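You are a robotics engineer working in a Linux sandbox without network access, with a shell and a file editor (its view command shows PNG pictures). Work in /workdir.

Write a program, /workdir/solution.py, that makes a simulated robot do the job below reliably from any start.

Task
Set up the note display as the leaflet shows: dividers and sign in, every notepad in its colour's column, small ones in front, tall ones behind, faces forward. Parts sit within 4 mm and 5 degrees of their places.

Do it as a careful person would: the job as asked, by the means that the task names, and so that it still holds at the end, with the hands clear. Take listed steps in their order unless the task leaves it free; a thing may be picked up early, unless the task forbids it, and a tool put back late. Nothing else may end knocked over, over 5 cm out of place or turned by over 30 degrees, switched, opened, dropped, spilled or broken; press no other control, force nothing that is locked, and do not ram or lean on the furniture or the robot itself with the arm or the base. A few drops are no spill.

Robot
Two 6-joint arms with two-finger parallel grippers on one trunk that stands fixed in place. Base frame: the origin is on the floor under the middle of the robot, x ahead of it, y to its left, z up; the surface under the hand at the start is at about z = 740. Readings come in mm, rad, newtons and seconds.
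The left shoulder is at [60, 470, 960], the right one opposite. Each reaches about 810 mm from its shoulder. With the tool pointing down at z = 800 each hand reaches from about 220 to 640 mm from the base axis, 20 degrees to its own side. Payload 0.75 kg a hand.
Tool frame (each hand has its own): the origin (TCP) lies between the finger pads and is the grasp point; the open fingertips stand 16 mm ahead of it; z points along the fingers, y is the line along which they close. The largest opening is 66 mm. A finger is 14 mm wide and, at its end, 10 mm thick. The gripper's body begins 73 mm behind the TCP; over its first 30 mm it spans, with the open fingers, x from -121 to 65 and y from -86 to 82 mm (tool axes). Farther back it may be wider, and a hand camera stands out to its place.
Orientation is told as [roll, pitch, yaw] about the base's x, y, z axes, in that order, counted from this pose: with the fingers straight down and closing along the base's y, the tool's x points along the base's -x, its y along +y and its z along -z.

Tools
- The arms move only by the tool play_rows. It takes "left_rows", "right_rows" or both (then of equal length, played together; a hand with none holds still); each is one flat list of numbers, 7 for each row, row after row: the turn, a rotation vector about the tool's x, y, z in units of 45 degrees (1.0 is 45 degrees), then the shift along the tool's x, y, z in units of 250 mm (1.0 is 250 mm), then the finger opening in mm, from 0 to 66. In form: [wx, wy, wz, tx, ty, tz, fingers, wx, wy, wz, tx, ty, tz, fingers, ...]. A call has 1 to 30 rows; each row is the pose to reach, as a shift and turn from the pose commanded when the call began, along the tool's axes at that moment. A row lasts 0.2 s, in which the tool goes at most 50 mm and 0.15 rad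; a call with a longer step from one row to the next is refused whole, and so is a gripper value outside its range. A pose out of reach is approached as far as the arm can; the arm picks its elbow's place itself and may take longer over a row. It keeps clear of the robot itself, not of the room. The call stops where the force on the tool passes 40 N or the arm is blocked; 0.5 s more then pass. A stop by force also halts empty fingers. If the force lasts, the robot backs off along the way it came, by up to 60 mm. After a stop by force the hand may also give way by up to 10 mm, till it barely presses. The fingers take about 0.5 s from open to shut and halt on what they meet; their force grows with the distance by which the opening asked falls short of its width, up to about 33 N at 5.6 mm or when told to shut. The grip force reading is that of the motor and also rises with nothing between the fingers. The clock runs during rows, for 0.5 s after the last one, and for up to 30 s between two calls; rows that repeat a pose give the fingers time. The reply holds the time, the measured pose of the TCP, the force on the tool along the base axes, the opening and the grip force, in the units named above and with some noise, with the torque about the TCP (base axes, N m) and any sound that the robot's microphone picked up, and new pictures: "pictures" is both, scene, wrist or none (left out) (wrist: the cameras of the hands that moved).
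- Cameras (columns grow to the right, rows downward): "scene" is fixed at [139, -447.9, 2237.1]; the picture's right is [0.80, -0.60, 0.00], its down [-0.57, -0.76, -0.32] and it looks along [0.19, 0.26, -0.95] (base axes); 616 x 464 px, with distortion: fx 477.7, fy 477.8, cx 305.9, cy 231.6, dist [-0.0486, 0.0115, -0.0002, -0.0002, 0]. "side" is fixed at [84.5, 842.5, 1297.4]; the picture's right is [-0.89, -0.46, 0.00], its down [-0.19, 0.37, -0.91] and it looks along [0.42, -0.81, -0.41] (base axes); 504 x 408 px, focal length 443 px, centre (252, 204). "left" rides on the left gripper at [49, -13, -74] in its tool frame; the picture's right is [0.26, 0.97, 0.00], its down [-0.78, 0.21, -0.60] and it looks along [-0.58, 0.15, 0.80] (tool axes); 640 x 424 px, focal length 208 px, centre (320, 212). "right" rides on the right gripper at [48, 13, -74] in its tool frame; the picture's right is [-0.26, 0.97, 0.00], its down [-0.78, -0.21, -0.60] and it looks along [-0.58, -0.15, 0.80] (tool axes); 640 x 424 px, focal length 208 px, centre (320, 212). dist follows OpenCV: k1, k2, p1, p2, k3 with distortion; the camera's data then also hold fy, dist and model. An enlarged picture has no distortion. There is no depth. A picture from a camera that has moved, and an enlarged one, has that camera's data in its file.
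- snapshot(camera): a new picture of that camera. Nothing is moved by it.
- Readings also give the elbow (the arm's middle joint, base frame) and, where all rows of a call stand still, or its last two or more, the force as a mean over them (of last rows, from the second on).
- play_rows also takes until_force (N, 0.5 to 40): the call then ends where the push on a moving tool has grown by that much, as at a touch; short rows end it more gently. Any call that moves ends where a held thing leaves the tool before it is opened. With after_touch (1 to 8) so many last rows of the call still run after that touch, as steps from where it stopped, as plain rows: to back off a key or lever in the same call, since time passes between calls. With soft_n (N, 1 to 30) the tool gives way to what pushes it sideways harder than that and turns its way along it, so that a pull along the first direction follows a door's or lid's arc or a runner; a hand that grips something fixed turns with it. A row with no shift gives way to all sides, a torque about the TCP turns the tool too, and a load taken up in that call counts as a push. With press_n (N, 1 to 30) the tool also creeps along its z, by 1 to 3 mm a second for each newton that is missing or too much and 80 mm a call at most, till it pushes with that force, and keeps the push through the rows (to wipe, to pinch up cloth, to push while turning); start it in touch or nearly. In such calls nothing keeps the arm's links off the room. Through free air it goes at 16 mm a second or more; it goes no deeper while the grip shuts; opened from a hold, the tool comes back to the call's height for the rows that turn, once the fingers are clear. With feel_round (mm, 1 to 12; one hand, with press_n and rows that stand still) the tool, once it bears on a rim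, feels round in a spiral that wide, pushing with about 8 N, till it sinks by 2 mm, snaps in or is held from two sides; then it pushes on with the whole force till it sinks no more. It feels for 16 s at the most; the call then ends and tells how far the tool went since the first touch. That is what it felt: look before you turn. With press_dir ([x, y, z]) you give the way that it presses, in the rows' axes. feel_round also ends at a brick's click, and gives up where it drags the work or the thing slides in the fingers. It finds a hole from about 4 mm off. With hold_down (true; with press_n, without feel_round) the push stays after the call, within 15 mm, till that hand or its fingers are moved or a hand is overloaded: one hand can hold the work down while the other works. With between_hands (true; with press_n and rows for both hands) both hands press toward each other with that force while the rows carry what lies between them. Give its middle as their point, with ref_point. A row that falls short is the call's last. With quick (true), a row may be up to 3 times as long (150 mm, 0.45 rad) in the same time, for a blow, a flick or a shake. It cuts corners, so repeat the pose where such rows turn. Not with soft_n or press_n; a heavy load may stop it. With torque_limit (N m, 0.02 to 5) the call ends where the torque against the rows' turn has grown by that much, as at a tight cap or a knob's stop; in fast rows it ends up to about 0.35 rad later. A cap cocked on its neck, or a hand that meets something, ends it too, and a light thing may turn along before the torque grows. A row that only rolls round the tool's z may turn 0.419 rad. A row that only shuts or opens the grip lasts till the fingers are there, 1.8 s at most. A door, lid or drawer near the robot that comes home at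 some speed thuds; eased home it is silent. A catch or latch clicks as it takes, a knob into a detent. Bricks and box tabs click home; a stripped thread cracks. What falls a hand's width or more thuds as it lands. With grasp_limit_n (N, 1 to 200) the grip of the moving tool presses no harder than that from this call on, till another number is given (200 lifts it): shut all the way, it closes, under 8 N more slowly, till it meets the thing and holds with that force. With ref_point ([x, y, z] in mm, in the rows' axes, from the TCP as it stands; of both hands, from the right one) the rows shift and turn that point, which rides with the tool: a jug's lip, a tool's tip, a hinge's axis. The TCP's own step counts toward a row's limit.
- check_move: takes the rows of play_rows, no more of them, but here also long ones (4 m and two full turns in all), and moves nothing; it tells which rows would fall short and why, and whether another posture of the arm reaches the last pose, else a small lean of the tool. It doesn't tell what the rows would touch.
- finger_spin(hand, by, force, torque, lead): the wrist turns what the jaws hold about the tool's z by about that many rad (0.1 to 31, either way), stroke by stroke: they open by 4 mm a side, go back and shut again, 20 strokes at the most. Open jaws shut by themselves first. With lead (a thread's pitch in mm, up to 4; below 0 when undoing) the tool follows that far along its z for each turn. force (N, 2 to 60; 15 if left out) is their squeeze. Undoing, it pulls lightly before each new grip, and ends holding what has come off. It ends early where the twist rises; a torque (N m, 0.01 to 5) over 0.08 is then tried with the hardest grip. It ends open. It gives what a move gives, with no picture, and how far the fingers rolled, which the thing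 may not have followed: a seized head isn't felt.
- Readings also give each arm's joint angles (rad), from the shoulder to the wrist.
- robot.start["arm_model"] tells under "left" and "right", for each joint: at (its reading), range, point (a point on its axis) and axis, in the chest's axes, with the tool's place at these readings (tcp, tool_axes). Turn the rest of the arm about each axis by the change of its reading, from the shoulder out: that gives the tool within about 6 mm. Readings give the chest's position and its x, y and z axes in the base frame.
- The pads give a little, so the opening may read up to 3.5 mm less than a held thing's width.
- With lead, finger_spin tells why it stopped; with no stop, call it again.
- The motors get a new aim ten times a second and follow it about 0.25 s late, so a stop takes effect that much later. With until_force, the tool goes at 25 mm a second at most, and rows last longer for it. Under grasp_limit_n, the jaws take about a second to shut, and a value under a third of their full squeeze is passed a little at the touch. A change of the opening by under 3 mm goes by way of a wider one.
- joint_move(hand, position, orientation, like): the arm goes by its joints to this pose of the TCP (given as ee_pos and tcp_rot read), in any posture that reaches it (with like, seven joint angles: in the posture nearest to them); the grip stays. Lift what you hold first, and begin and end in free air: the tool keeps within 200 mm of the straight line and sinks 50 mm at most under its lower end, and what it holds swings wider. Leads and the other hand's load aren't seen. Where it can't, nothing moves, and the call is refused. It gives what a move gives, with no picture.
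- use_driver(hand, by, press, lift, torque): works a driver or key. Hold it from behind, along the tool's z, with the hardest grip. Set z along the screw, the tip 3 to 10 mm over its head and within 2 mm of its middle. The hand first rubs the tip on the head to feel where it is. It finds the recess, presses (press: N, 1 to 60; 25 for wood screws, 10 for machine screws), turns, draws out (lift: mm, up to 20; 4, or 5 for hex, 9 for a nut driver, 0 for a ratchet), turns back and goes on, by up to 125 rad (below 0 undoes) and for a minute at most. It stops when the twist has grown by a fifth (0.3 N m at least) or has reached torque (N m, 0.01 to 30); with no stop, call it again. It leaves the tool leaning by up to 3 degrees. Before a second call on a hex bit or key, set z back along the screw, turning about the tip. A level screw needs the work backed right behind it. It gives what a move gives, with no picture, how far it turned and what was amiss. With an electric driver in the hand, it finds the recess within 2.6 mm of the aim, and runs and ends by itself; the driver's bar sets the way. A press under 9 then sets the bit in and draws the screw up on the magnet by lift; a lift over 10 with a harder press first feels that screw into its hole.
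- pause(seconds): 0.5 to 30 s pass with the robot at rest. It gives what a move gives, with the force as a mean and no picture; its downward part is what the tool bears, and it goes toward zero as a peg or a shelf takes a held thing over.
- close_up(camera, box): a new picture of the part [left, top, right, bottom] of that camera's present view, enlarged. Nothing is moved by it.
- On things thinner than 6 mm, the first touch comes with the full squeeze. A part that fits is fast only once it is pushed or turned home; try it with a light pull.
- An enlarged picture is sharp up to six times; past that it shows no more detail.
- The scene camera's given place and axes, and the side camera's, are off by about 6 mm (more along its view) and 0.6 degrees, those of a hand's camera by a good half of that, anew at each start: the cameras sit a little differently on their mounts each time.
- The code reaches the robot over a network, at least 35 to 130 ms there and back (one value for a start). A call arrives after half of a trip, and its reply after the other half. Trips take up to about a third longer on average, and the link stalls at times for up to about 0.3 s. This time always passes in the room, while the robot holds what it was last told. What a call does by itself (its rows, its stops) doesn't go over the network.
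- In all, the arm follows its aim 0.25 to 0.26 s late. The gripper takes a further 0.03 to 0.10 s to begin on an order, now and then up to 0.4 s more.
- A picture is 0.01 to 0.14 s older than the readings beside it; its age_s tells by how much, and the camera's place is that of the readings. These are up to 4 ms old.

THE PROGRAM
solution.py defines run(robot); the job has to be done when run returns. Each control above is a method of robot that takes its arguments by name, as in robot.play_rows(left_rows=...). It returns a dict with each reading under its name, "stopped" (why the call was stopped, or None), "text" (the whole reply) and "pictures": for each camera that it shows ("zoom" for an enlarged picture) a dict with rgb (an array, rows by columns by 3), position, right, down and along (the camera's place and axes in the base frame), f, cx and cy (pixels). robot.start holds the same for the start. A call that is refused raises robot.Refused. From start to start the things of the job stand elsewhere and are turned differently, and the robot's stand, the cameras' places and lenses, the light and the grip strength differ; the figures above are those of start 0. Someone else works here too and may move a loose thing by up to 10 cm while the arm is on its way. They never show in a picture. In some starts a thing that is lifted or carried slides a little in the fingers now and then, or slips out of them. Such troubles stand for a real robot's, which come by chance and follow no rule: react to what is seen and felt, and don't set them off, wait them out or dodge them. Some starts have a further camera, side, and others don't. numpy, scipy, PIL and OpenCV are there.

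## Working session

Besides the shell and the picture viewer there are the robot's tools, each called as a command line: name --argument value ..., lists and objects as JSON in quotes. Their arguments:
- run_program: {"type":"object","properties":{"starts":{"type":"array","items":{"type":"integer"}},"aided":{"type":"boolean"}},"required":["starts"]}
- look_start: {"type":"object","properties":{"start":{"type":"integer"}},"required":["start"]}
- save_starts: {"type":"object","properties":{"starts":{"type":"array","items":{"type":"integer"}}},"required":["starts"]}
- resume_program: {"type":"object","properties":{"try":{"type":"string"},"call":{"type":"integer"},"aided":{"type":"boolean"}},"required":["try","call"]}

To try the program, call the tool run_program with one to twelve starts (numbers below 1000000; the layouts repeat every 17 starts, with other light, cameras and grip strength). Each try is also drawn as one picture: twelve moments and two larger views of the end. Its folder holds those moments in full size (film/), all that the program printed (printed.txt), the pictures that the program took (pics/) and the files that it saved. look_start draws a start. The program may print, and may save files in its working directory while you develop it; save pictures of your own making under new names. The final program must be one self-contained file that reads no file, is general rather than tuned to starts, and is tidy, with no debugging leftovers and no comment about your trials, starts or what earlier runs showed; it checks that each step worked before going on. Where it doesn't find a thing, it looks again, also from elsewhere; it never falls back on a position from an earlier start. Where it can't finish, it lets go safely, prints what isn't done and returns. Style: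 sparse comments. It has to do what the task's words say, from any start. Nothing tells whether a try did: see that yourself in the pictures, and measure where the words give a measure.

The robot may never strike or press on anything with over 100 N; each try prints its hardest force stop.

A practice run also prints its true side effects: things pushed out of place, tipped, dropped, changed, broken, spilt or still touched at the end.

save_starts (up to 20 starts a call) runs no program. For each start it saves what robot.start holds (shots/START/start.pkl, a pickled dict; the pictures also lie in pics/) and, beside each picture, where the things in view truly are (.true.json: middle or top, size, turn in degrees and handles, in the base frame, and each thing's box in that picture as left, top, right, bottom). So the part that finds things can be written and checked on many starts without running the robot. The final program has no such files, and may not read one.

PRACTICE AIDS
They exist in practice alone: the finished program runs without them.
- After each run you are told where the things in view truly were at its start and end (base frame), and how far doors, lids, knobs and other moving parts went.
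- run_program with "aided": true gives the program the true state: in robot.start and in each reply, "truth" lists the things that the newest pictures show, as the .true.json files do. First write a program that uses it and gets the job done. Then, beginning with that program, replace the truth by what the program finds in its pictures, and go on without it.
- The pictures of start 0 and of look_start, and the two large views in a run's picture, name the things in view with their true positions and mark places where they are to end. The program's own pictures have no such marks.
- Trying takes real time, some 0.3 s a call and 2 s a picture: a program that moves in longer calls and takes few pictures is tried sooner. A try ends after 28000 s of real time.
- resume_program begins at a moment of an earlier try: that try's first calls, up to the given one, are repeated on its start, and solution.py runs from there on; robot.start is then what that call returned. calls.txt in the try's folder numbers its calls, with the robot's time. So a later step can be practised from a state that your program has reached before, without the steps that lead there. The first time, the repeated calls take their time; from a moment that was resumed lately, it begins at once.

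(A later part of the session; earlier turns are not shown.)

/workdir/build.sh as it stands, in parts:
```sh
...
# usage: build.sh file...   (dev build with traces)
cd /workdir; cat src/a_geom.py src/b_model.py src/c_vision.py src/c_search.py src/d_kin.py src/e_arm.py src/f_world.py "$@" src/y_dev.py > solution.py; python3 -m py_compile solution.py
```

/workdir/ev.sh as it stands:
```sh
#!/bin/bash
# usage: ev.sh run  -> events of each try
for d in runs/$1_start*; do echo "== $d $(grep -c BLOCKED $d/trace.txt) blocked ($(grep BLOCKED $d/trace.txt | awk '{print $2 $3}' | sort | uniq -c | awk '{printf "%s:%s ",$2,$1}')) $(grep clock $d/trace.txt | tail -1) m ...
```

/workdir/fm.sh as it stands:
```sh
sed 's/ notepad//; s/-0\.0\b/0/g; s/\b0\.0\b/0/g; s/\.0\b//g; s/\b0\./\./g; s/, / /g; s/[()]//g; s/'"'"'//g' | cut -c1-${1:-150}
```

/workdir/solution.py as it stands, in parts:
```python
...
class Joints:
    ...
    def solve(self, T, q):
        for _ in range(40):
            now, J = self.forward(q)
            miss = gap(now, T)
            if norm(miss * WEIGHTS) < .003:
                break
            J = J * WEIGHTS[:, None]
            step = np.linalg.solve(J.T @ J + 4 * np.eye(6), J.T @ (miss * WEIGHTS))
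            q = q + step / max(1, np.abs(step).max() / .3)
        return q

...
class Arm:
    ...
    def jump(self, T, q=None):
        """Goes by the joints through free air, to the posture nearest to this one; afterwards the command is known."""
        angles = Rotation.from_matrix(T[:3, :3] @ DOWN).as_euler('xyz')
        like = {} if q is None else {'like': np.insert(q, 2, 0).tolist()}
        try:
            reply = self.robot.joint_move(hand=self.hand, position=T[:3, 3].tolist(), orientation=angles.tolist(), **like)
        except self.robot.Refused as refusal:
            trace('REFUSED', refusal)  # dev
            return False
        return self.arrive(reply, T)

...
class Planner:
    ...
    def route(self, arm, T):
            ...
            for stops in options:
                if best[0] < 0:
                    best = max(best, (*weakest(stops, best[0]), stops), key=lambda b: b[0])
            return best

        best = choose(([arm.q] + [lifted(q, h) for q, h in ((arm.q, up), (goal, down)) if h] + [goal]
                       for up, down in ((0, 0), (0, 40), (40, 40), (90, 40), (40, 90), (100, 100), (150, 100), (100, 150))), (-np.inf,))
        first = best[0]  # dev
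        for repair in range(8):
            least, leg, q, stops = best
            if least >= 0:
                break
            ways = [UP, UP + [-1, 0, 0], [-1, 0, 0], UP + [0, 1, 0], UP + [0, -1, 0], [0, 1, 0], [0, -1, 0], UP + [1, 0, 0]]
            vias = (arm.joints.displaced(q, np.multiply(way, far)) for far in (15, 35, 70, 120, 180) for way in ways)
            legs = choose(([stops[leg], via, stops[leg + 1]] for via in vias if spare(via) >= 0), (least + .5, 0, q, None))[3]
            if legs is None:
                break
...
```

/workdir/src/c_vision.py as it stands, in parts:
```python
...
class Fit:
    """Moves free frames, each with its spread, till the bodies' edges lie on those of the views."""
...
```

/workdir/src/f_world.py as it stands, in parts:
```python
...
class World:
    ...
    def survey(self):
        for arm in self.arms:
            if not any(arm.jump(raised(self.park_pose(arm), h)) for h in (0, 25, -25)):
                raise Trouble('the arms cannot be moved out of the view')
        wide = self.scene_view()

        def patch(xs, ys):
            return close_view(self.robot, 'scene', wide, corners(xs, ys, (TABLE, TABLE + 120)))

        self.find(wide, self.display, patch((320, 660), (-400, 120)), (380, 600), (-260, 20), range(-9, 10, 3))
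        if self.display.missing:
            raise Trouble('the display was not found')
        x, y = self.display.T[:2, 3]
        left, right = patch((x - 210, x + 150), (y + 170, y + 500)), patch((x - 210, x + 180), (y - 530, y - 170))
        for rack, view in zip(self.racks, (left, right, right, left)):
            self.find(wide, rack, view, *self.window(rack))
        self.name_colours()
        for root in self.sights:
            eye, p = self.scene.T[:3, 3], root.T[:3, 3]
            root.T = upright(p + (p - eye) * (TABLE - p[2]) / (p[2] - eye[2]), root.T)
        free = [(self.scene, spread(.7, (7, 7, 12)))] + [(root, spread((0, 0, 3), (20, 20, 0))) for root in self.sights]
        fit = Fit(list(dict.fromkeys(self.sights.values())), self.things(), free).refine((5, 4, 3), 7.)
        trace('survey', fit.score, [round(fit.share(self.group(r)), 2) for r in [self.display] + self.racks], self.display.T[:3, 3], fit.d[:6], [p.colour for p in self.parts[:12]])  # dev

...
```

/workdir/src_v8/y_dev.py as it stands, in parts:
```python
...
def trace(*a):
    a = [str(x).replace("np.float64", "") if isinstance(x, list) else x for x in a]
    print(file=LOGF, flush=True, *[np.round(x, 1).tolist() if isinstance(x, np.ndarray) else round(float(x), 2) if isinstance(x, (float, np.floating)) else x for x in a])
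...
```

run_program --starts '[0,2,3]' --aided true

```text
start 0: the program ran to its end; ended at 186 s after 158 calls; force stops 0; side effects: none; picture: runs/040_start0/film.png
truly, at the start (base frame, mm): small bagged notepad middle [330.0, 160.0, 784.0], turned -90.0 degrees; small bagged notepad middle [370.0, 160.0, 784.0], turned -90.0 degrees; square bagged notepad middle [410.0, 160.0, 796.0], turned -90.0 degrees; square bagged notepad middle [450.0, 160.0, 796.0], turned -90.0 degrees; tall bagged notepad middle [490.0, 160.0, 812.0], turned -90.0 degrees; tall bagged notepad middle [530.0, 160.0, 812.0], turned -90.0 degrees; small bagged notepad middle [385.0, -340.0, 784.0], turned -90.0 degrees; small bagged notepad middle [425.0, -340.0, 784.0], turned -90.0 degrees; square bagged notepad middle [465.0, -340.0, 796.0], turned -90.0 degrees; square bagged notepad middle [505.0, -340.0, 796.0], turned -90.0 degrees; tall bagged notepad middle [545.0, -340.0, 812.0], turned -90.0 degrees; tall bagged notepad middle [585.0, -340.0, 812.0], turned -90.0 degrees; display divider middle [464.0, -468.0, 805.0], turned -89.0 degrees; display divider middle [464.0, -498.0, 805.0], turned -89.0 degrees; display divider middle [465.0, -528.0, 805.0], turned -89.0 degrees; header sign middle [480.0, 282.0, 788.0], turned -14.0 degrees
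truly, at the end (base frame, mm): small bagged notepad middle [330.0, 160.0, 784.0], turned -90.0 degrees; small bagged notepad middle [370.0, 160.0, 784.0], turned -90.0 degrees; square bagged notepad middle [410.0, 160.0, 796.0], turned -90.0 degrees; square bagged notepad middle [450.0, 160.0, 796.0], turned -90.0 degrees; tall bagged notepad middle [490.0, 160.0, 812.0], turned -90.0 degrees; tall bagged notepad middle [530.0, 160.0, 812.0], turned -90.0 degrees; small bagged notepad middle [385.0, -340.0, 784.0], turned -90.0 degrees; small bagged notepad middle [425.0, -340.0, 784.0], turned -90.0 degrees; square bagged notepad middle [465.0, -340.0, 796.0], turned -90.0 degrees; square bagged notepad middle [505.0, -340.0, 796.0], turned -90.0 degrees; tall bagged notepad middle [545.0, -340.0, 812.0], turned -90.0 degrees; tall bagged notepad middle [556.0, 41.0, 856.0], turned -90.0 degrees; display divider middle [464.0, -468.0, 805.0], turned -89.0 degrees; display divider middle [464.0, -498.0, 805.0], turned -89.0 degrees; display divider middle [465.0, -528.0, 805.0], turned -89.0 degrees; header sign middle [480.0, 282.0, 788.0], turned -14.0 degrees
rack 0 off [ 0.   0.   0.  -5.7 -6.   0. ] ['p', 'b', 'g', 'y', 'b', 'p', 'y', 'g', 'p', 'b', 'g', 'y']
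yellow tall notepad True 2 [ 0.   0.  -0.2  0.4  0.4  0. ]

start 2: the program ran to its end; ended at 174 s after 142 calls; force stops 0; side effects: none; picture: runs/040_start2/film.png
truly, at the start (base frame, mm): small bagged notepad middle [374.0, 72.0, 784.0], turned -89.0 degrees; small bagged notepad middle [414.0, 73.0, 784.0], turned -89.0 degrees; square bagged notepad middle [454.0, 74.0, 796.0], turned -89.0 degrees; square bagged notepad middle [494.0, 75.0, 796.0], turned -89.0 degrees; tall bagged notepad middle [534.0, 76.0, 812.0], turned -89.0 degrees; tall bagged notepad middle [574.0, 77.0, 812.0], turned -89.0 degrees; small bagged notepad middle [382.0, -445.0, 784.0], turned -90.0 degrees; small bagged notepad middle [422.0, -445.0, 784.0], turned -90.0 degrees; square bagged notepad middle [462.0, -445.0, 796.0], turned -90.0 degrees; square bagged notepad middle [502.0, -445.0, 796.0], turned -90.0 degrees; tall bagged notepad middle [542.0, -444.0, 812.0], turned -90.0 degrees; tall bagged notepad middle [582.0, -444.0, 812.0], turned -90.0 degrees; display divider middle [348.0, -553.0, 805.0], turned -81.0 degrees; display divider middle [352.0, -582.0, 805.0], turned -81.0 degrees; display divider middle [357.0, -612.0, 805.0], turned -81.0 degrees; header sign middle [464.0, 225.0, 788.0], turned -27.0 degrees
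truly, at the end (base frame, mm): small bagged notepad middle [374.0, 72.0, 784.0], turned -89.0 degrees; small bagged notepad middle [414.0, 73.0, 784.0], turned -89.0 degrees; square bagged notepad middle [454.0, 74.0, 796.0], turned -89.0 degrees; square bagged notepad middle [494.0, 75.0, 796.0], turned -89.0 degrees; tall bagged notepad middle [534.0, 76.0, 812.0], turned -89.0 degrees; tall bagged notepad middle [574.0, 77.0, 812.0], turned -89.0 degrees; small bagged notepad middle [382.0, -445.0, 784.0], turned -90.0 degrees; small bagged notepad middle [422.0, -445.0, 784.0], turned -90.0 degrees; square bagged notepad middle [462.0, -445.0, 796.0], turned -90.0 degrees; square bagged notepad middle [502.0, -445.0, 796.0], turned -90.0 degrees; tall bagged notepad middle [542.0, -444.0, 812.0], turned -90.0 degrees; tall bagged notepad middle [582.0, -444.0, 812.0], turned -90.0 degrees; display divider middle [474.0, -102.0, 809.0], turned -90.0 degrees; display divider middle [352.0, -582.0, 805.0], turned -81.0 degrees; display divider middle [357.0, -612.0, 805.0], turned -81.0 degrees; header sign middle [464.0, 225.0, 788.0], turned -27.0 degrees
rack 1 off [ 0.   0.   0.1 -0.8 -6.2  0. ] ['p', 'b', 'g', 'y', 'b', 'p', 'y', 'g', 'p', 'b', 'g', 'y']
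divider True 2 [ 0.   0.  -0.4 -1.  -0.   0. ]

start 3: the program ran to its end; ended at 201 s after 156 calls; force stops 0; side effects: none; picture: runs/040_start3/film.png
truly, at the start (base frame, mm): small bagged notepad middle [396.0, 186.0, 784.0], turned -96.0 degrees; small bagged notepad middle [436.0, 181.0, 784.0], turned -96.0 degrees; square bagged notepad middle [475.0, 177.0, 796.0], turned -96.0 degrees; square bagged notepad middle [515.0, 172.0, 796.0], turned -96.0 degrees; tall bagged notepad middle [555.0, 168.0, 812.0], turned -96.0 degrees; tall bagged notepad middle [595.0, 163.0, 812.0], turned -96.0 degrees; small bagged notepad middle [379.0, -353.0, 784.0], turned -90.0 degrees; small bagged notepad middle [419.0, -353.0, 784.0], turned -90.0 degrees; square bagged notepad middle [459.0, -353.0, 796.0], turned -90.0 degrees; square bagged notepad middle [499.0, -352.0, 796.0], turned -90.0 degrees; tall bagged notepad middle [539.0, -352.0, 812.0], turned -90.0 degrees; tall bagged notepad middle [579.0, -352.0, 812.0], turned -90.0 degrees; display divider middle [581.0, -489.0, 805.0], turned -125.0 degrees; display divider middle [564.0, -514.0, 805.0], turned -125.0 degrees; display divider middle [546.0, -538.0, 805.0], turned -125.0 degrees; header sign middle [490.0, 284.0, 788.0], turned -3.0 degrees
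truly, at the end (base frame, mm): small bagged notepad middle [396.0, 186.0, 784.0], turned -96.0 degrees; small bagged notepad middle [436.0, 181.0, 784.0], turned -96.0 degrees; square bagged notepad middle [475.0, 177.0, 796.0], turned -96.0 degrees; square bagged notepad middle [515.0, 172.0, 796.0], turned -96.0 degrees; tall bagged notepad middle [556.0, -46.0, 856.0], turned -90.0 degrees; tall bagged notepad middle [595.0, 163.0, 812.0], turned -96.0 degrees; small bagged notepad middle [379.0, -353.0, 784.0], turned -90.0 degrees; small bagged notepad middle [419.0, -353.0, 784.0], turned -90.0 degrees; square bagged notepad middle [459.0, -353.0, 796.0], turned -90.0 degrees; square bagged notepad middle [499.0, -352.0, 796.0], turned -90.0 degrees; tall bagged notepad middle [539.0, -352.0, 812.0], turned -90.0 degrees; tall bagged notepad middle [579.0, -352.0, 812.0], turned -90.0 degrees; display divider middle [581.0, -489.0, 805.0], turned -125.0 degrees; display divider middle [564.0, -514.0, 805.0], turned -125.0 degrees; display divider middle [546.0, -538.0, 805.0], turned -125.0 degrees; header sign middle [490.0, 284.0, 788.0], turned -3.0 degrees
rack 3 off [  0.    0.    0.2 -10.    3.8   0. ] ['p', 'b', 'g', 'y', 'b', 'p', 'y', 'g', 'p', 'b', 'g', 'y']
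blue tall notepad True 2 [ 0.   0.   0.1  0.2 -0.1  0. ]
```

```bash
cd /workdir && cat > tidy.py <<'EOF'
"""Builds the final file from src/."""
import sys
names = 'a_geom b_model c_vision c_search d_kin e_arm f_world g_plan h_job'.split()
lines = [l for n in names for l in open(f'src/{n}.py').read().splitlines() if not l.rstrip().endswith('# dev')]
text = '\n'.join(lines).replace(' as refusal:', ':').replace('for repair in', 'for _ in') + '\n'
compile(text, 'solution.py', 'exec')
open(sys.argv[1] if len(sys.argv) > 1 else 'solution.py', 'w').write(text)
EOF
python3 tidy.py /tmp/final.py && python3 chk.py /tmp/final.py x; wc /tmp/final.py; grep -n -E 'trace|TRUTH|overlay|dev\b|\.n\b|source|keep\(' /tmp/final.py | cut -c1-140; awk 'length>130' /tmp/final.py | wc -l;  awk 'length>140' /tmp/final.py | wc -l; python3 -m pyflakes /tmp/final.py 2>&1 | head; cat src/a_geom.py
```

```text
unused local __init__ most
unused local __init__ L
unused local guesses step
unused local share wanted
unused local search rating
unused local spread_of L
unused local best_fit rating
unused local __init__ normal
unused local __init__ misfit
unused local spots eye
unused local nearest_turn _
unused local links T
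unused local links axes
unused local links points
unused local solve _
unused local __init__ _
unused local posture _
unused local nudge cost
unused local survey fit
unused local table_views wide
unused local find_rack score
unused local locate rated
unused local locate best
unused local locate centre
unused local rated marks
unused local genexpr T
unused local name_colours depth
unused local name_colours normal
unused local name_colours rating
unused local odd_grasps cost
unused local putting i
unused local meeting i
unused local chain _
unused local post i
unused local route _
unused local genexpr _
unused local look_at_held y
unused local look_at_held axis
unused local close_in _
unused local seek_rack yaws
unused local seek weight
unused local lay_down i
unused globals {'run', 'pad_shape'}
unused methods {'__str__'}
unread attrs {'source'}
  2196  14257 112977 /tmp/final.py
133:        self.source = rows[:, 13:]
398:        self.keep((cast(eye, rays, bodies)[0] - self.depth) * norm(rays, axis=1) > -.6)
413:        self.keep(~hidden & ~(flat & (np.abs(np.minimum(da, 1e5) - np.minimum(db, 1e5)) < 8))
416:    def keep(self, which):
497:            m.keep(rng.permutation(len(m.px))[:350])
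611:        m.keep(np.random.default_rng(0).permutation(len(m.px))[:220])
885:        self.Q, self.linear, self.local, self.n = np.array(qs), np.vstack(linear), np.vstack(local), len(value)
886:        K = np.kron(self.near(self.Q, self.Q), np.ones((self.n, self.n))) * (self.local @ self.local.T)
891:        return linear @ self.linear.T + np.repeat(self.near(q[None], self.Q), self.n) * (local @ self.local.T)
22
6
python3.13: No module named pyflakes
"""Sets up the note display: dividers, tall, square and small notepads, then the sign.

Lengths are in mm. Every thing is a set of convex solids; their edges are fitted to the pictures, which
gives the true place of a hand, of what it holds and of the slot that this goes into.
"""
import itertools
import math

import cv2
import numpy as np
from scipy.linalg import block_diag, cho_factor, cho_solve
from scipy.spatial import ConvexHull
from scipy.spatial.transform import Rotation

# ---------------------------------------------------------------- poses

DEG = np.pi / 180
UP = np.array([0., 0., 1.])
norm = np.linalg.norm


def rot(v):
    angle = math.hypot(*v) + 1e-12
    x, y, z = (float(k) / angle for k in v)
    s, c = math.sin(angle), math.cos(angle)
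    t = 1 - c
    return np.array([[t * x * x + c, t * x * y - s * z, t * x * z + s * y],
                     [t * x * y + s * z, t * y * y + c, t * y * z - s * x],
                     [t * x * z - s * y, t * y * z + s * x, t * z * z + c]])


def rotvec(R):
    return Rotation.from_matrix(R[:3, :3]).as_rotvec()


def pose(R=None, p=(0, 0, 0)):
    T = np.eye(4)
    if R is not None:
        T[:3, :3] = R
    T[:3, 3] = p
    return T


def shift(x=0, y=0, z=0):
    return pose(None, (x, y, z))


def turn(x=0, y=0, z=0):
    return pose(rot(np.array([x, y, z]) * DEG))


def inv(T):
    return pose(T[:3, :3].T, -T[:3, :3].T @ T[:3, 3])


def twist(v):
    return pose(rot(v[:3]), v[3:])


def untwist(T):
    return np.r_[rotvec(T), T[:3, 3]]


def apply(T, points):
    return np.asarray(points, float) @ T[:3, :3].T + T[:3, 3]


def blend(A, B, s):
    return A @ twist(untwist(inv(A) @ B) * s)


def spread(degrees, mm, about=(0, 0, 0)):
    """The standard deviations of a pose as a matrix with one column for each way in which it is free."""
    s = np.r_[np.broadcast_to(degrees, 3) * DEG, np.broadcast_to(mm, 3)]
    L = np.eye(6)
    L[3:, :3] = np.cross(np.eye(3), about)
    return (L * s)[:, s > 0]


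def widened(A, B):
    return np.linalg.cholesky(A @ A.T + B @ B.T)


def aimed(z, y, p):
    z = z / norm(z)
    x = np.cross(y, z) / norm(np.cross(y, z))
    return pose(np.c_[x, np.cross(z, x), z], p)


def raised(T, height):
    return shift(z=height) @ T


# ---------------------------------------------------------------- solids

class Solid:
    def __init__(self, points, stuff, drawn=True):
        self.points, self.stuff, self.drawn = np.array(points, float), stuff, drawn
        planes = []
        for e in ConvexHull(self.points).equations:
            if not any(np.abs(e - p).max() < 1e-4 for p in planes):
                planes.append(e)
        self.planes = np.array(planes)
        on = np.abs(self.points @ self.planes[:, :3].T + self.planes[:, 3]) < 1e-4
        self.edges = []
        for i, j in itertools.combinations(range(len(on)), 2):
            both = self.planes[on[i] & on[j], :3]
            if len(both) >= 2 and both[0] @ both[1] < 0.995:
                self.edges.append((i, j, both[0], both[1]))


def box(x, y, z, stuff, drawn=True):
    return Solid(list(itertools.product(x, y, z)), stuff, drawn)


class Shape:
    """Solids, with points along their edges."""

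    def __init__(self, solids, step=1.5):
        self.solids = solids
        most = max(len(s.planes) for s in solids)
        self.planes = np.array([np.resize(s.planes, (most, 4)) for s in solids])
        rows = []
        for k, s in enumerate(solids):
            for i, j, a, b in s.edges:
                d = s.points[j] - s.points[i]
                n = max(2, int(norm(d) / step))
                for t in (np.arange(n) + .5) / n:
                    rows.append(np.r_[s.points[i] + t * d, d / n, a, b, k, i, j, t])
        rows = np.array(rows)
        self.at, self.step, self.side_a, self.side_b = np.split(rows[:, :12], 4, axis=1)
        self.owner = rows[:, 12].astype(int)
        self.source = rows[:, 13:]
        self.drawn = np.array([s.drawn for s in solids])[self.owner]
        corners = np.vstack([s.points for s in solids])
        self.lo, self.hi = corners.min(0), corners.max(0)
        self.probes = np.vstack([corners, self.at[::4]])


class Node:
    """A frame, fixed to its parent, that may carry a shape."""

    def __init__(self, T, parent=None, shape=None):
        self.T, self.parent, self.shape = T, parent, shape
        self.colour, self.missing = None, False

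    def world(self):
        return self.T if self.parent is None else self.parent.world() @ self.T

    def under(self, other):
        return self is other or (self.parent is not None and self.parent.under(other))

    def attach(self, parent):
        T = self.world()
        self.parent, self.T = parent, T if parent is None else inv(parent.world()) @ T


def bounds(nodes):
    """The bodies' poses, and the middles and half sizes of upright boxes round them."""
    W = np.array([node.world() for node in nodes])
    lo, hi = np.array([(node.shape.lo, node.shape.hi) for node in nodes]).transpose(1, 0, 2)[..., None]
    return W, (W[:, :3, :3] @ (lo + hi))[..., 0] / 2 + W[:, :3, 3], (np.abs(W[:, :3, :3]) @ (hi - lo))[..., 0] / 2


def clearance(these, those, far=25.):
    """The least distance between two sets of bodies, up to far."""
    (A, middle_a, half_a), (B, middle_b, half_b) = bounds(these), bounds(those)
    apart = (np.abs(middle_a[:, None] - middle_b) - half_a[:, None] - half_b).max(2)
    for i, j in zip(*np.unravel_index(np.argsort(apart, None), apart.shape)):
        if apart[i, j] > max(far, 0):
            break
        for one, other, T in ((these[i], those[j], inv(B[j]) @ A[i]), (those[j], these[i], inv(A[i]) @ B[j])):
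            p, shape = apply(T, one.shape.probes), other.shape
            p = p[np.maximum(shape.lo - p, p - shape.hi).max(1) < far]
            if len(p):
                depths = (shape.planes.reshape(-1, 4) @ np.vstack([p.T, np.ones(len(p))])).reshape(len(shape.planes), -1, len(p))
                far = min(far, depths.max(1).min())
    return far
```

```bash
cd /workdir && python3 - <<'EOF'
def sub(f,a,b,n=1):
    s=open(f).read(); assert s.count(a)>=1,(f,a); open(f,'w').write(s.replace(a,b) if n==0 else s.replace(a,b,n))
sub('src/a_geom.py',"d / n, a, b, k, i, j, t])","d / n, a, b, k])")
sub('src/a_geom.py',"        self.source = rows[:, 13:]\n","")
sub('src/f_world.py',"        fit = Fit(list(dict.fromkeys(self.sights","        Fit(list(dict.fromkeys(self.sights")
s=open('src/f_world.py').read()
import re
s=re.sub(r"        trace\('survey'.*\n","        trace('survey', self.display.T[:3, 3], [p.colour for p in self.parts[:12]])  # dev\n",s)
open('src/f_world.py','w').write(s)
EOF
./build.sh src/g_plan.py src/h_job.py && python3 chk.py
```

```text
unused globals {'T00', 'fetch', 'run', 'true_of', 'pad_shape'}
unused methods {'persistent_id', '__str__', 'persistent_load', '__getattr__'}
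unread attrs set()
```

run_program --starts '[48,50,51,52,53,54,55,56,57,58]'

```text
start 48: the program ran to its end; ended at 1277 s after 1253 calls; force stops 0; side effects: none; picture: runs/041_start48/film.png
truly, at the start (base frame, mm): small bagged notepad middle [412.0, 181.0, 784.0], turned -93.0 degrees; small bagged notepad middle [452.0, 179.0, 784.0], turned -93.0 degrees; square bagged notepad middle [492.0, 178.0, 796.0], turned -93.0 degrees; square bagged notepad middle [532.0, 176.0, 796.0], turned -93.0 degrees; tall bagged notepad middle [572.0, 174.0, 812.0], turned -93.0 degrees; tall bagged notepad middle [612.0, 172.0, 812.0], turned -93.0 degrees; small bagged notepad middle [368.0, -335.0, 784.0], turned -91.0 degrees; small bagged notepad middle [408.0, -336.0, 784.0], turned -91.0 degrees; square bagged notepad middle [448.0, -336.0, 796.0], turned -91.0 degrees; square bagged notepad middle [488.0, -337.0, 796.0], turned -91.0 degrees; tall bagged notepad middle [528.0, -338.0, 812.0], turned -91.0 degrees; tall bagged notepad middle [568.0, -338.0, 812.0], turned -91.0 degrees; display divider middle [534.0, -432.0, 805.0], turned -91.0 degrees; display divider middle [534.0, -462.0, 805.0], turned -91.0 degrees; display divider middle [533.0, -492.0, 805.0], turned -91.0 degrees; header sign middle [487.0, 278.0, 788.0], turned -1.0 degrees
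truly, at the end (base frame, mm): small bagged notepad middle [476.0, -223.0, 788.0], turned -90.0 degrees; small bagged notepad middle [476.0, -48.0, 788.0], turned -90.0 degrees; square bagged notepad middle [514.0, -134.0, 820.0], turned -90.0 degrees; square bagged notepad middle [515.0, 43.0, 820.0], turned -90.0 degrees; tall bagged notepad middle [554.0, -46.0, 856.0], turned -90.0 degrees; tall bagged notepad middle [556.0, -222.0, 856.0], turned -91.0 degrees; small bagged notepad middle [476.0, 42.0, 788.0], turned -90.0 degrees; small bagged notepad middle [476.0, -135.0, 788.0], turned -90.0 degrees; square bagged notepad middle [516.0, -223.0, 820.0], turned -90.0 degrees; square bagged notepad middle [516.0, -45.0, 820.0], turned -90.0 degrees; tall bagged notepad middle [554.0, -134.0, 856.0], turned -90.0 degrees; tall bagged notepad middle [554.0, 42.0, 856.0], turned -90.0 degrees; display divider middle [524.0, -2.0, 809.0], turned -90.0 degrees; display divider middle [525.0, -90.0, 809.0], turned -90.0 degrees; display divider middle [524.0, -178.0, 809.0], turned -90.0 degrees; header sign middle [601.0, -91.0, 937.0], turned -90.0 degrees

start 50: the program ran to its end; ended at 1270 s after 1178 calls; force stops 0; side effects: none; picture: runs/041_start50/film.png
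truly, at the start (base frame, mm): small bagged notepad middle [375.0, 177.0, 784.0], turned -89.0 degrees; small bagged notepad middle [415.0, 178.0, 784.0], turned -89.0 degrees; square bagged notepad middle [455.0, 179.0, 796.0], turned -89.0 degrees; square bagged notepad middle [495.0, 179.0, 796.0], turned -89.0 degrees; tall bagged notepad middle [535.0, 180.0, 812.0], turned -89.0 degrees; tall bagged notepad middle [575.0, 181.0, 812.0], turned -89.0 degrees; small bagged notepad middle [368.0, -356.0, 784.0], turned -86.0 degrees; small bagged notepad middle [408.0, -353.0, 784.0], turned -86.0 degrees; square bagged notepad middle [448.0, -350.0, 796.0], turned -86.0 degrees; square bagged notepad middle [487.0, -347.0, 796.0], turned -86.0 degrees; tall bagged notepad middle [527.0, -344.0, 812.0], turned -86.0 degrees; tall bagged notepad middle [567.0, -342.0, 812.0], turned -86.0 degrees; display divider middle [612.0, -496.0, 805.0], turned -128.0 degrees; display divider middle [594.0, -520.0, 805.0], turned -128.0 degrees; display divider middle [576.0, -544.0, 805.0], turned -128.0 degrees; header sign middle [504.0, 328.0, 788.0], turned 9.0 degrees
truly, at the end (base frame, mm): small bagged notepad middle [475.0, -222.0, 788.0], turned -90.0 degrees; small bagged notepad middle [476.0, -47.0, 788.0], turned -90.0 degrees; square bagged notepad middle [516.0, -134.0, 820.0], turned -90.0 degrees; square bagged notepad middle [514.0, 44.0, 820.0], turned -90.0 degrees; tall bagged notepad middle [555.0, -46.0, 856.0], turned -90.0 degrees; tall bagged notepad middle [556.0, -221.0, 856.0], turned -90.0 degrees; small bagged notepad middle [476.0, 42.0, 788.0], turned -90.0 degrees; small bagged notepad middle [476.0, -133.0, 788.0], turned -90.0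 degrees; square bagged notepad middle [516.0, -222.0, 820.0], turned -90.0 degrees; square bagged notepad middle [516.0, -47.0, 820.0], turned -90.0 degrees; tall bagged notepad middle [555.0, -134.0, 856.0], turned -90.0 degrees; tall bagged notepad middle [554.0, 44.0, 856.0], turned -90.0 degrees; display divider middle [525.0, -1.0, 809.0], turned -90.0 degrees; display divider middle [525.0, -90.0, 809.0], turned -90.0 degrees; display divider middle [523.0, -178.0, 809.0], turned -90.0 degrees; header sign middle [602.0, -91.0, 937.0], turned -90.0 degrees

start 51: the program ran to its end; ended at 1292 s after 1221 calls; force stops 0; side effects: none; picture: runs/041_start51/film.png
truly, at the start (base frame, mm): small bagged notepad middle [330.0, 160.0, 784.0], turned -90.0 degrees; small bagged notepad middle [370.0, 160.0, 784.0], turned -90.0 degrees; square bagged notepad middle [410.0, 160.0, 796.0], turned -90.0 degrees; square bagged notepad middle [450.0, 160.0, 796.0], turned -90.0 degrees; tall bagged notepad middle [490.0, 160.0, 812.0], turned -90.0 degrees; tall bagged notepad middle [530.0, 160.0, 812.0], turned -90.0 degrees; small bagged notepad middle [385.0, -340.0, 784.0], turned -90.0 degrees; small bagged notepad middle [425.0, -340.0, 784.0], turned -90.0 degrees; square bagged notepad middle [465.0, -340.0, 796.0], turned -90.0 degrees; square bagged notepad middle [505.0, -340.0, 796.0], turned -90.0 degrees; tall bagged notepad middle [545.0, -340.0, 812.0], turned -90.0 degrees; tall bagged notepad middle [585.0, -340.0, 812.0], turned -90.0 degrees; display divider middle [464.0, -468.0, 805.0], turned -89.0 degrees; display divider middle [464.0, -498.0, 805.0], turned -89.0 degrees; display divider middle [465.0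, -528.0, 805.0], turned -89.0 degrees; header sign middle [480.0, 282.0, 788.0], turned -14.0 degrees
truly, at the end (base frame, mm): small bagged notepad middle [476.0, -221.0, 788.0], turned -90.0 degrees; small bagged notepad middle [476.0, -47.0, 788.0], turned -90.0 degrees; square bagged notepad middle [516.0, -133.0, 820.0], turned -90.0 degrees; square bagged notepad middle [515.0, 41.0, 820.0], turned -90.0 degrees; tall bagged notepad middle [556.0, -47.0, 856.0], turned -90.0 degrees; tall bagged notepad middle [555.0, -221.0, 856.0], turned -90.0 degrees; small bagged notepad middle [476.0, 42.0, 788.0], turned -90.0 degrees; small bagged notepad middle [476.0, -133.0, 788.0], turned -90.0 degrees; square bagged notepad middle [516.0, -222.0, 820.0], turned -90.0 degrees; square bagged notepad middle [516.0, -46.0, 820.0], turned -90.0 degrees; tall bagged notepad middle [554.0, -133.0, 856.0], turned -90.0 degrees; tall bagged notepad middle [554.0, 43.0, 856.0], turned -90.0 degrees; display divider middle [523.0, -2.0, 809.0], turned -90.0 degrees; display divider middle [524.0, -90.0, 809.0], turned -90.0 degrees; display divider middle [523.0, -178.0, 809.0], turned -90.0 degrees; header sign middle [604.0, -90.0, 937.0], turned -90.0 degrees

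start 52: the program ran to its end; ended at 1154 s after 1132 calls; force stops 0; side effects: none; picture: runs/041_start52/film.png
truly, at the start (base frame, mm): small bagged notepad middle [313.0, 113.0, 784.0], turned -90.0 degrees; small bagged notepad middle [353.0, 113.0, 784.0], turned -90.0 degrees; square bagged notepad middle [393.0, 112.0, 796.0], turned -90.0 degrees; square bagged notepad middle [433.0, 112.0, 796.0], turned -90.0 degrees; tall bagged notepad middle [473.0, 112.0, 812.0], turned -90.0 degrees; tall bagged notepad middle [513.0, 112.0, 812.0], turned -90.0 degrees; small bagged notepad middle [357.0, -400.0, 784.0], turned -86.0 degrees; small bagged notepad middle [397.0, -397.0, 784.0], turned -86.0 degrees; square bagged notepad middle [437.0, -394.0, 796.0], turned -86.0 degrees; square bagged notepad middle [477.0, -391.0, 796.0], turned -86.0 degrees; tall bagged notepad middle [517.0, -388.0, 812.0], turned -86.0 degrees; tall bagged notepad middle [557.0, -385.0, 812.0], turned -86.0 degrees; display divider middle [414.0, -493.0, 805.0], turned -94.0 degrees; display divider middle [412.0, -523.0, 805.0], turned -94.0 degrees; display divider middle [409.0, -553.0, 805.0], turned -94.0 degrees; header sign middle [445.0, 240.0, 788.0], turned -3.0 degrees
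truly, at the end (base frame, mm): small bagged notepad middle [424.0, -271.0, 788.0], turned -90.0 degrees; small bagged notepad middle [426.0, -95.0, 788.0], turned -90.0 degrees; square bagged notepad middle [466.0, -184.0, 820.0], turned -90.0 degrees; square bagged notepad middle [466.0, -10.0, 820.0], turned -90.0 degrees; tall bagged notepad middle [506.0, -96.0, 856.0], turned -90.0 degrees; tall bagged notepad middle [504.0, -272.0, 856.0], turned -90.0 degrees; small bagged notepad middle [426.0, -7.0, 788.0], turned -90.0 degrees; small bagged notepad middle [425.0, -183.0, 788.0], turned -90.0 degrees; square bagged notepad middle [465.0, -273.0, 820.0], turned -90.0 degrees; square bagged notepad middle [465.0, -95.0, 820.0], turned -90.0 degrees; tall bagged notepad middle [504.0, -184.0, 856.0], turned -90.0 degrees; tall bagged notepad middle [506.0, -7.0, 856.0], turned -90.0 degrees; display divider middle [474.0, -52.0, 809.0], turned -90.0 degrees; display divider middle [475.0, -140.0, 809.0], turned -90.0 degrees; display divider middle [474.0, -228.0, 809.0], turned -90.0 degrees; header sign middle [553.0, -140.0, 937.0], turned -90.0 degrees

start 53: the program ran to its end; ended at 1533 s after 1370 calls; force stops 0; side effects: none; picture: runs/041_start53/film.png
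truly, at the start (base frame, mm): small bagged notepad middle [374.0, 72.0, 784.0], turned -89.0 degrees; small bagged notepad middle [414.0, 73.0, 784.0], turned -89.0 degrees; square bagged notepad middle [454.0, 74.0, 796.0], turned -89.0 degrees; square bagged notepad middle [494.0, 75.0, 796.0], turned -89.0 degrees; tall bagged notepad middle [534.0, 76.0, 812.0], turned -89.0 degrees; tall bagged notepad middle [574.0, 77.0, 812.0], turned -89.0 degrees; small bagged notepad middle [382.0, -445.0, 784.0], turned -90.0 degrees; small bagged notepad middle [422.0, -445.0, 784.0], turned -90.0 degrees; square bagged notepad middle [462.0, -445.0, 796.0], turned -90.0 degrees; square bagged notepad middle [502.0, -445.0, 796.0], turned -90.0 degrees; tall bagged notepad middle [542.0, -444.0, 812.0], turned -90.0 degrees; tall bagged notepad middle [582.0, -444.0, 812.0], turned -90.0 degrees; display divider middle [348.0, -553.0, 805.0], turned -81.0 degrees; display divider middle [352.0, -582.0, 805.0], turned -81.0 degrees; display divider middle [357.0, -612.0, 805.0], turned -81.0 degrees; header sign middle [464.0, 225.0, 788.0], turned -27.0 degrees
truly, at the end (base frame, mm): small bagged notepad middle [426.0, -322.0, 788.0], turned -90.0 degrees; small bagged notepad middle [426.0, -145.0, 788.0], turned -90.0 degrees; square bagged notepad middle [466.0, -233.0, 820.0], turned -90.0 degrees; square bagged notepad middle [465.0, -57.0, 820.0], turned -90.0 degrees; tall bagged notepad middle [506.0, -147.0, 856.0], turned -90.0 degrees; tall bagged notepad middle [504.0, -323.0, 856.0], turned -90.0 degrees; small bagged notepad middle [426.0, -57.0, 788.0], turned -90.0 degrees; small bagged notepad middle [426.0, -234.0, 788.0], turned -90.0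 degrees; square bagged notepad middle [465.0, -322.0, 820.0], turned -90.0 degrees; square bagged notepad middle [466.0, -146.0, 820.0], turned -90.0 degrees; tall bagged notepad middle [504.0, -233.0, 856.0], turned -90.0 degrees; tall bagged notepad middle [504.0, -58.0, 856.0], turned -90.0 degrees; display divider middle [475.0, -102.0, 809.0], turned -90.0 degrees; display divider middle [474.0, -190.0, 809.0], turned -90.0 degrees; display divider middle [474.0, -278.0, 809.0], turned -90.0 degrees; header sign middle [553.0, -189.0, 937.0], turned -90.0 degrees

start 54: the program ran to its end; ended at 1341 s after 1292 calls; force stops 0; side effects: none; picture: runs/041_start54/film.png
truly, at the start (base frame, mm): small bagged notepad middle [396.0, 185.0, 784.0], turned -96.0 degrees; small bagged notepad middle [436.0, 181.0, 784.0], turned -96.0 degrees; square bagged notepad middle [475.0, 176.0, 796.0], turned -96.0 degrees; square bagged notepad middle [515.0, 172.0, 796.0], turned -96.0 degrees; tall bagged notepad middle [555.0, 167.0, 812.0], turned -96.0 degrees; tall bagged notepad middle [595.0, 163.0, 812.0], turned -96.0 degrees; small bagged notepad middle [379.0, -353.0, 784.0], turned -90.0 degrees; small bagged notepad middle [419.0, -353.0, 784.0], turned -90.0 degrees; square bagged notepad middle [459.0, -353.0, 796.0], turned -90.0 degrees; square bagged notepad middle [499.0, -353.0, 796.0], turned -90.0 degrees; tall bagged notepad middle [539.0, -352.0, 812.0], turned -90.0 degrees; tall bagged notepad middle [579.0, -352.0, 812.0], turned -90.0 degrees; display divider middle [581.0, -489.0, 805.0], turned -125.0 degrees; display divider middle [564.0, -514.0, 805.0], turned -125.0 degrees; display divider middle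 [546.0, -538.0, 805.0], turned -125.0 degrees; header sign middle [490.0, 284.0, 788.0], turned -3.0 degrees
truly, at the end (base frame, mm): small bagged notepad middle [476.0, -222.0, 788.0], turned -90.0 degrees; small bagged notepad middle [476.0, -46.0, 788.0], turned -90.0 degrees; square bagged notepad middle [516.0, -133.0, 820.0], turned -91.0 degrees; square bagged notepad middle [515.0, 42.0, 820.0], turned -90.0 degrees; tall bagged notepad middle [556.0, -45.0, 856.0], turned -90.0 degrees; tall bagged notepad middle [555.0, -222.0, 856.0], turned -90.0 degrees; small bagged notepad middle [474.0, 44.0, 788.0], turned -90.0 degrees; small bagged notepad middle [476.0, -133.0, 788.0], turned -90.0 degrees; square bagged notepad middle [516.0, -222.0, 820.0], turned -90.0 degrees; square bagged notepad middle [516.0, -46.0, 820.0], turned -90.0 degrees; tall bagged notepad middle [554.0, -134.0, 856.0], turned -90.0 degrees; tall bagged notepad middle [554.0, 42.0, 856.0], turned -90.0 degrees; display divider middle [524.0, -2.0, 809.0], turned -90.0 degrees; display divider middle [525.0, -90.0, 809.0], turned -90.0 degrees; display divider middle [524.0, -178.0, 809.0], turned -90.0 degrees; header sign middle [602.0, -91.0, 937.0], turned -90.0 degrees

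start 55: the program ran to its end; ended at 1283 s after 1177 calls; force stops 0; side effects: none; picture: runs/041_start55/film.png
truly, at the start (base frame, mm): small bagged notepad middle [313.0, 175.0, 784.0], turned -91.0 degrees; small bagged notepad middle [353.0, 174.0, 784.0], turned -91.0 degrees; square bagged notepad middle [393.0, 173.0, 796.0], turned -91.0 degrees; square bagged notepad middle [433.0, 172.0, 796.0], turned -91.0 degrees; tall bagged notepad middle [473.0, 171.0, 812.0], turned -91.0 degrees; tall bagged notepad middle [513.0, 170.0, 812.0], turned -91.0 degrees; small bagged notepad middle [314.0, -357.0, 784.0], turned -84.0 degrees; small bagged notepad middle [354.0, -353.0, 784.0], turned -84.0 degrees; square bagged notepad middle [394.0, -349.0, 796.0], turned -84.0 degrees; square bagged notepad middle [434.0, -345.0, 796.0], turned -84.0 degrees; tall bagged notepad middle [474.0, -341.0, 812.0], turned -84.0 degrees; tall bagged notepad middle [513.0, -336.0, 812.0], turned -84.0 degrees; display divider middle [469.0, -482.0, 805.0], turned -63.0 degrees; display divider middle [483.0, -509.0, 805.0], turned -63.0 degrees; display divider middle [497.0, -535.0, 805.0], turned -63.0 degrees; header sign middle [373.0, 290.0, 788.0], turned 2.0 degrees
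truly, at the end (base frame, mm): small bagged notepad middle [424.0, -224.0, 788.0], turned -91.0 degrees; small bagged notepad middle [426.0, -46.0, 788.0], turned -90.0 degrees; square bagged notepad middle [466.0, -133.0, 820.0], turned -90.0 degrees; square bagged notepad middle [466.0, 42.0, 820.0], turned -90.0 degrees; tall bagged notepad middle [504.0, -46.0, 856.0], turned -90.0 degrees; tall bagged notepad middle [506.0, -221.0, 856.0], turned -90.0 degrees; small bagged notepad middle [425.0, 42.0, 788.0], turned -90.0 degrees; small bagged notepad middle [426.0, -133.0, 788.0], turned -90.0 degrees; square bagged notepad middle [465.0, -223.0, 820.0], turned -90.0 degrees; square bagged notepad middle [465.0, -46.0, 820.0], turned -91.0 degrees; tall bagged notepad middle [505.0, -132.0, 856.0], turned -90.0 degrees; tall bagged notepad middle [504.0, 40.0, 856.0], turned -90.0 degrees; display divider middle [475.0, -2.0, 809.0], turned -90.0 degrees; display divider middle [474.0, -90.0, 809.0], turned -90.0 degrees; display divider middle [473.0, -178.0, 809.0], turned -90.0 degrees; header sign middle [551.0, -91.0, 937.0], turned -90.0 degrees

start 56: the program ran to its end; ended at 1170 s after 1066 calls; force stops 0; side effects: none; picture: runs/041_start56/film.png
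truly, at the start (base frame, mm): small bagged notepad middle [279.0, 129.0, 784.0], turned -89.0 degrees; small bagged notepad middle [319.0, 130.0, 784.0], turned -89.0 degrees; square bagged notepad middle [359.0, 131.0, 796.0], turned -89.0 degrees; square bagged notepad middle [399.0, 131.0, 796.0], turned -89.0 degrees; tall bagged notepad middle [439.0, 132.0, 812.0], turned -89.0 degrees; tall bagged notepad middle [479.0, 132.0, 812.0], turned -89.0 degrees; small bagged notepad middle [299.0, -403.0, 784.0], turned -87.0 degrees; small bagged notepad middle [339.0, -401.0, 784.0], turned -87.0 degrees; square bagged notepad middle [378.0, -399.0, 796.0], turned -87.0 degrees; square bagged notepad middle [418.0, -397.0, 796.0], turned -87.0 degrees; tall bagged notepad middle [458.0, -396.0, 812.0], turned -87.0 degrees; tall bagged notepad middle [498.0, -394.0, 812.0], turned -87.0 degrees; display divider middle [446.0, -534.0, 805.0], turned -99.0 degrees; display divider middle [441.0, -564.0, 805.0], turned -99.0 degrees; display divider middle [437.0, -594.0, 805.0], turned -99.0 degrees; header sign middle [378.0, 242.0, 788.0], turned 1.0 degrees
truly, at the end (base frame, mm): small bagged notepad middle [376.0, -271.0, 788.0], turned -90.0 degrees; small bagged notepad middle [376.0, -95.0, 788.0], turned -90.0 degrees; square bagged notepad middle [416.0, -184.0, 820.0], turned -90.0 degrees; square bagged notepad middle [415.0, -6.0, 820.0], turned -90.0 degrees; tall bagged notepad middle [456.0, -96.0, 856.0], turned -90.0 degrees; tall bagged notepad middle [456.0, -272.0, 856.0], turned -90.0 degrees; small bagged notepad middle [376.0, -8.0, 788.0], turned -90.0 degrees; small bagged notepad middle [376.0, -184.0, 788.0], turned -90.0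 degrees; square bagged notepad middle [414.0, -272.0, 820.0], turned -90.0 degrees; square bagged notepad middle [416.0, -94.0, 820.0], turned -90.0 degrees; tall bagged notepad middle [454.0, -183.0, 856.0], turned -90.0 degrees; tall bagged notepad middle [454.0, -8.0, 856.0], turned -90.0 degrees; display divider middle [423.0, -52.0, 809.0], turned -90.0 degrees; display divider middle [424.0, -140.0, 809.0], turned -90.0 degrees; display divider middle [424.0, -228.0, 809.0], turned -90.0 degrees; header sign middle [503.0, -140.0, 937.0], turned -90.0 degrees

start 57: the program ran to its end; ended at 1348 s after 1271 calls; force stops 0; side effects: none; picture: runs/041_start57/film.png
truly, at the start (base frame, mm): small bagged notepad middle [385.0, 159.0, 784.0], turned -85.0 degrees; small bagged notepad middle [425.0, 162.0, 784.0], turned -85.0 degrees; square bagged notepad middle [464.0, 166.0, 796.0], turned -85.0 degrees; square bagged notepad middle [504.0, 169.0, 796.0], turned -85.0 degrees; tall bagged notepad middle [544.0, 172.0, 812.0], turned -85.0 degrees; tall bagged notepad middle [584.0, 176.0, 812.0], turned -85.0 degrees; small bagged notepad middle [363.0, -338.0, 784.0], turned -89.0 degrees; small bagged notepad middle [403.0, -338.0, 784.0], turned -89.0 degrees; square bagged notepad middle [443.0, -337.0, 796.0], turned -89.0 degrees; square bagged notepad middle [483.0, -337.0, 796.0], turned -89.0 degrees; tall bagged notepad middle [523.0, -336.0, 812.0], turned -89.0 degrees; tall bagged notepad middle [563.0, -335.0, 812.0], turned -89.0 degrees; display divider middle [602.0, -476.0, 805.0], turned -101.0 degrees; display divider middle [597.0, -505.0, 805.0], turned -101.0 degrees; display divider middle [591.0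, -535.0, 805.0], turned -101.0 degrees; header sign middle [511.0, 326.0, 788.0], turned 7.0 degrees
truly, at the end (base frame, mm): small bagged notepad middle [474.0, -222.0, 788.0], turned -91.0 degrees; small bagged notepad middle [476.0, -46.0, 788.0], turned -90.0 degrees; square bagged notepad middle [516.0, -132.0, 820.0], turned -90.0 degrees; square bagged notepad middle [516.0, 42.0, 820.0], turned -90.0 degrees; tall bagged notepad middle [555.0, -46.0, 856.0], turned -90.0 degrees; tall bagged notepad middle [555.0, -221.0, 856.0], turned -91.0 degrees; small bagged notepad middle [474.0, 43.0, 788.0], turned -90.0 degrees; small bagged notepad middle [476.0, -132.0, 788.0], turned -90.0 degrees; square bagged notepad middle [516.0, -222.0, 820.0], turned -90.0 degrees; square bagged notepad middle [515.0, -47.0, 820.0], turned -90.0 degrees; tall bagged notepad middle [555.0, -134.0, 856.0], turned -90.0 degrees; tall bagged notepad middle [554.0, 43.0, 856.0], turned -90.0 degrees; display divider middle [524.0, -2.0, 809.0], turned -90.0 degrees; display divider middle [525.0, -90.0, 809.0], turned -90.0 degrees; display divider middle [524.0, -178.0, 809.0], turned -90.0 degrees; header sign middle [604.0, -91.0, 937.0], turned -90.0 degrees

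start 58: the program ran to its end; ended at 1162 s after 1137 calls; force stops 0; side effects: none; picture: runs/041_start58/film.png
truly, at the start (base frame, mm): small bagged notepad middle [306.0, 172.0, 784.0], turned -95.0 degrees; small bagged notepad middle [346.0, 169.0, 784.0], turned -95.0 degrees; square bagged notepad middle [386.0, 166.0, 796.0], turned -95.0 degrees; square bagged notepad middle [426.0, 162.0, 796.0], turned -95.0 degrees; tall bagged notepad middle [466.0, 159.0, 812.0], turned -95.0 degrees; tall bagged notepad middle [506.0, 156.0, 812.0], turned -95.0 degrees; small bagged notepad middle [369.0, -348.0, 784.0], turned -87.0 degrees; small bagged notepad middle [409.0, -346.0, 784.0], turned -87.0 degrees; square bagged notepad middle [449.0, -345.0, 796.0], turned -87.0 degrees; square bagged notepad middle [489.0, -343.0, 796.0], turned -87.0 degrees; tall bagged notepad middle [529.0, -341.0, 812.0], turned -87.0 degrees; tall bagged notepad middle [569.0, -339.0, 812.0], turned -87.0 degrees; display divider middle [385.0, -450.0, 805.0], turned -84.0 degrees; display divider middle [388.0, -480.0, 805.0], turned -84.0 degrees; display divider middle [391.0, -509.0, 805.0], turned -84.0 degrees; header sign middle [394.0, 318.0, 788.0], turned 12.0 degrees
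truly, at the end (base frame, mm): small bagged notepad middle [376.0, -222.0, 788.0], turned -90.0 degrees; small bagged notepad middle [376.0, -47.0, 788.0], turned -90.0 degrees; square bagged notepad middle [415.0, -134.0, 820.0], turned -90.0 degrees; square bagged notepad middle [415.0, 43.0, 820.0], turned -90.0 degrees; tall bagged notepad middle [455.0, -45.0, 856.0], turned -90.0 degrees; tall bagged notepad middle [455.0, -222.0, 856.0], turned -91.0 degrees; small bagged notepad middle [376.0, 44.0, 788.0], turned -90.0 degrees; small bagged notepad middle [376.0, -135.0, 788.0], turned -90.0 degrees; square bagged notepad middle [415.0, -222.0, 820.0], turned -90.0 degrees; square bagged notepad middle [416.0, -45.0, 820.0], turned -90.0 degrees; tall bagged notepad middle [455.0, -136.0, 856.0], turned -90.0 degrees; tall bagged notepad middle [455.0, 42.0, 856.0], turned -90.0 degrees; display divider middle [425.0, -2.0, 809.0], turned -90.0 degrees; display divider middle [425.0, -90.0, 809.0], turned -90.0 degrees; display divider middle [425.0, -178.0, 809.0], turned -90.0 degrees; header sign middle [502.0, -89.0, 937.0], turned -90.0 degrees
```

```bash
cd /workdir && ./ev.sh 041 8; cat runs/041_*/printed.txt | head; for d in runs/041_*; do grep -h PLACED $d/trace.txt | grep sign | ./fm.sh; done
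```

```text
== runs/041_start48 6 blocked (sign0:2 sign1:2 square0:1 square1:1 ) clock 1251.9 cpu 260.7 call 1242 min review  0.78 0.0 [
TROUBLE the sign has slid in the fingers [32.6 2.7 0.1 65] [426.4 47.6 919.5] call 1130
== runs/041_start50 1 blocked (small0:1 ) clock 1244.6 cpu 210.85 call 1167 min review  0.8 0.0 [
== runs/041_start51 4 blocked (divider1:1 small0:1 small1:1 square0:1 ) clock 1266.6 cpu 218.51 call 1210 min review  0.81 0.0 [
== runs/041_start52 2 blocked (sign1:1 small0:1 ) clock 1129.3 cpu 220.8 call 1121 min review  0.77 0.0 [
TROUBLE the divider is not where it was [0.1 66 0.1 16] [422.8 -488.9 746] call 44
rack 0.69 [0 0 0 0 0 0]
FOUND divider 1.61 rack [0.2 -0.2 -93.6 423.8 -488.8 745.8] 
TROUBLE the blue tall has slid in the fingers [32.6 9.3 0.1 65.5] [380 -50 857.3] call 353
TROUBLE the blue square has slid in the fingers [0.2 66.1 33.1 0.2] [466.7 -91.7 855.5] call 631
== runs/041_start53 0 blocked () clock 1509.9 cpu 281.27 call 1359 min review  0.8 0.0 [
STOPPED left stopped in row 8 left hand: the held thing left the tool; the commanded pose is now the 
TROUBLE the pink tall slipped in the fingers [21.2 0 0.1 8.8] [577.5 77 928.6] call 473
TROUBLE the pink tall is not seen in the hand [20.4 0 0 66] [388.5 -38.5 852.8] call 504
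FOUND pink tall 1.03 astray [75.4 -0.6 0.6 585.3 114.7 784.2] 
TROUBLE the pink square slipped in the fingers [0 65.7 0.6 0.8] [476.9 -444.6 757.9] call 871
TROUBLE the pink square has slid in the fingers [0.1 65.7 27 0.2] [473.3 -334.2 859.4] call 887
TROUBLE the pink square has slid in the fingers [0 65.6 26.3 0.2] [474 -324.4 858] call 942
TROUBLE the sign slipped in the fingers [20.2 0 0.1 7.9] [473.8 224.6 791.2] call 1245
== runs/041_start54 10 blocked (divider0:1 divider3:1 sign1:7 tall1:1 ) clock 1316.0 cpu 243.6 call 1281 min review  0.78 0.0 [
TROUBLE the sign does not go in [0.1 66 33.2 3.4] [606.3 -84.9 914.7] call 1214
== runs/041_start55 3 blocked (divider3:1 sign1:1 small0:1 ) clock 1257.0 cpu 231.11 call 1166 min review  0.77 0.0 [
== runs/041_start56 0 blocked () clock 1144.0 cpu 189.14 call 1055 min review  0.79 0.0 [
== runs/041_start57 7 blocked (divider3:1 sign1:1 small0:1 tall0:1 tall1:3 ) clock 1322.8 cpu 247.44 call 1260 min review  0.82 0.0 [
TROUBLE the divider has slid in the fingers [0.1 65.8 32.3 4.3] [517.5 -183.5 859.1] call 230
== runs/041_start58 2 blocked (small0:1 tall0:1 ) clock 1127.9 cpu 212.14 call 1125 min review  0.78 0.0 [
PLACED sign .75 [0 -3.5 .1 2.6 -1.6 0]
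PLACED sign .81 [-.1 -1 -.1 1.3 -1.1 0]
PLACED sign .8 [0 2 .1 1 -1 0]
PLACED sign .8 [.1 -.4 0 .5 .2 .1]
PLACED sign .82 [.1 -.2 0 .7 .7 0]
PLACED sign .8 [-.1 -1.1 0 1.5 -1.1 0]
PLACED sign .81 [0 -3 .2 1.3 -.9 0]
PLACED sign .8 [0 -.4 .2 .5 -.5 .2]
PLACED sign .8 [-.1 3.3 0 0 -.9 -.7]
PLACED sign .81 [-.1 .3 -.2 0 .4 -.2]
```

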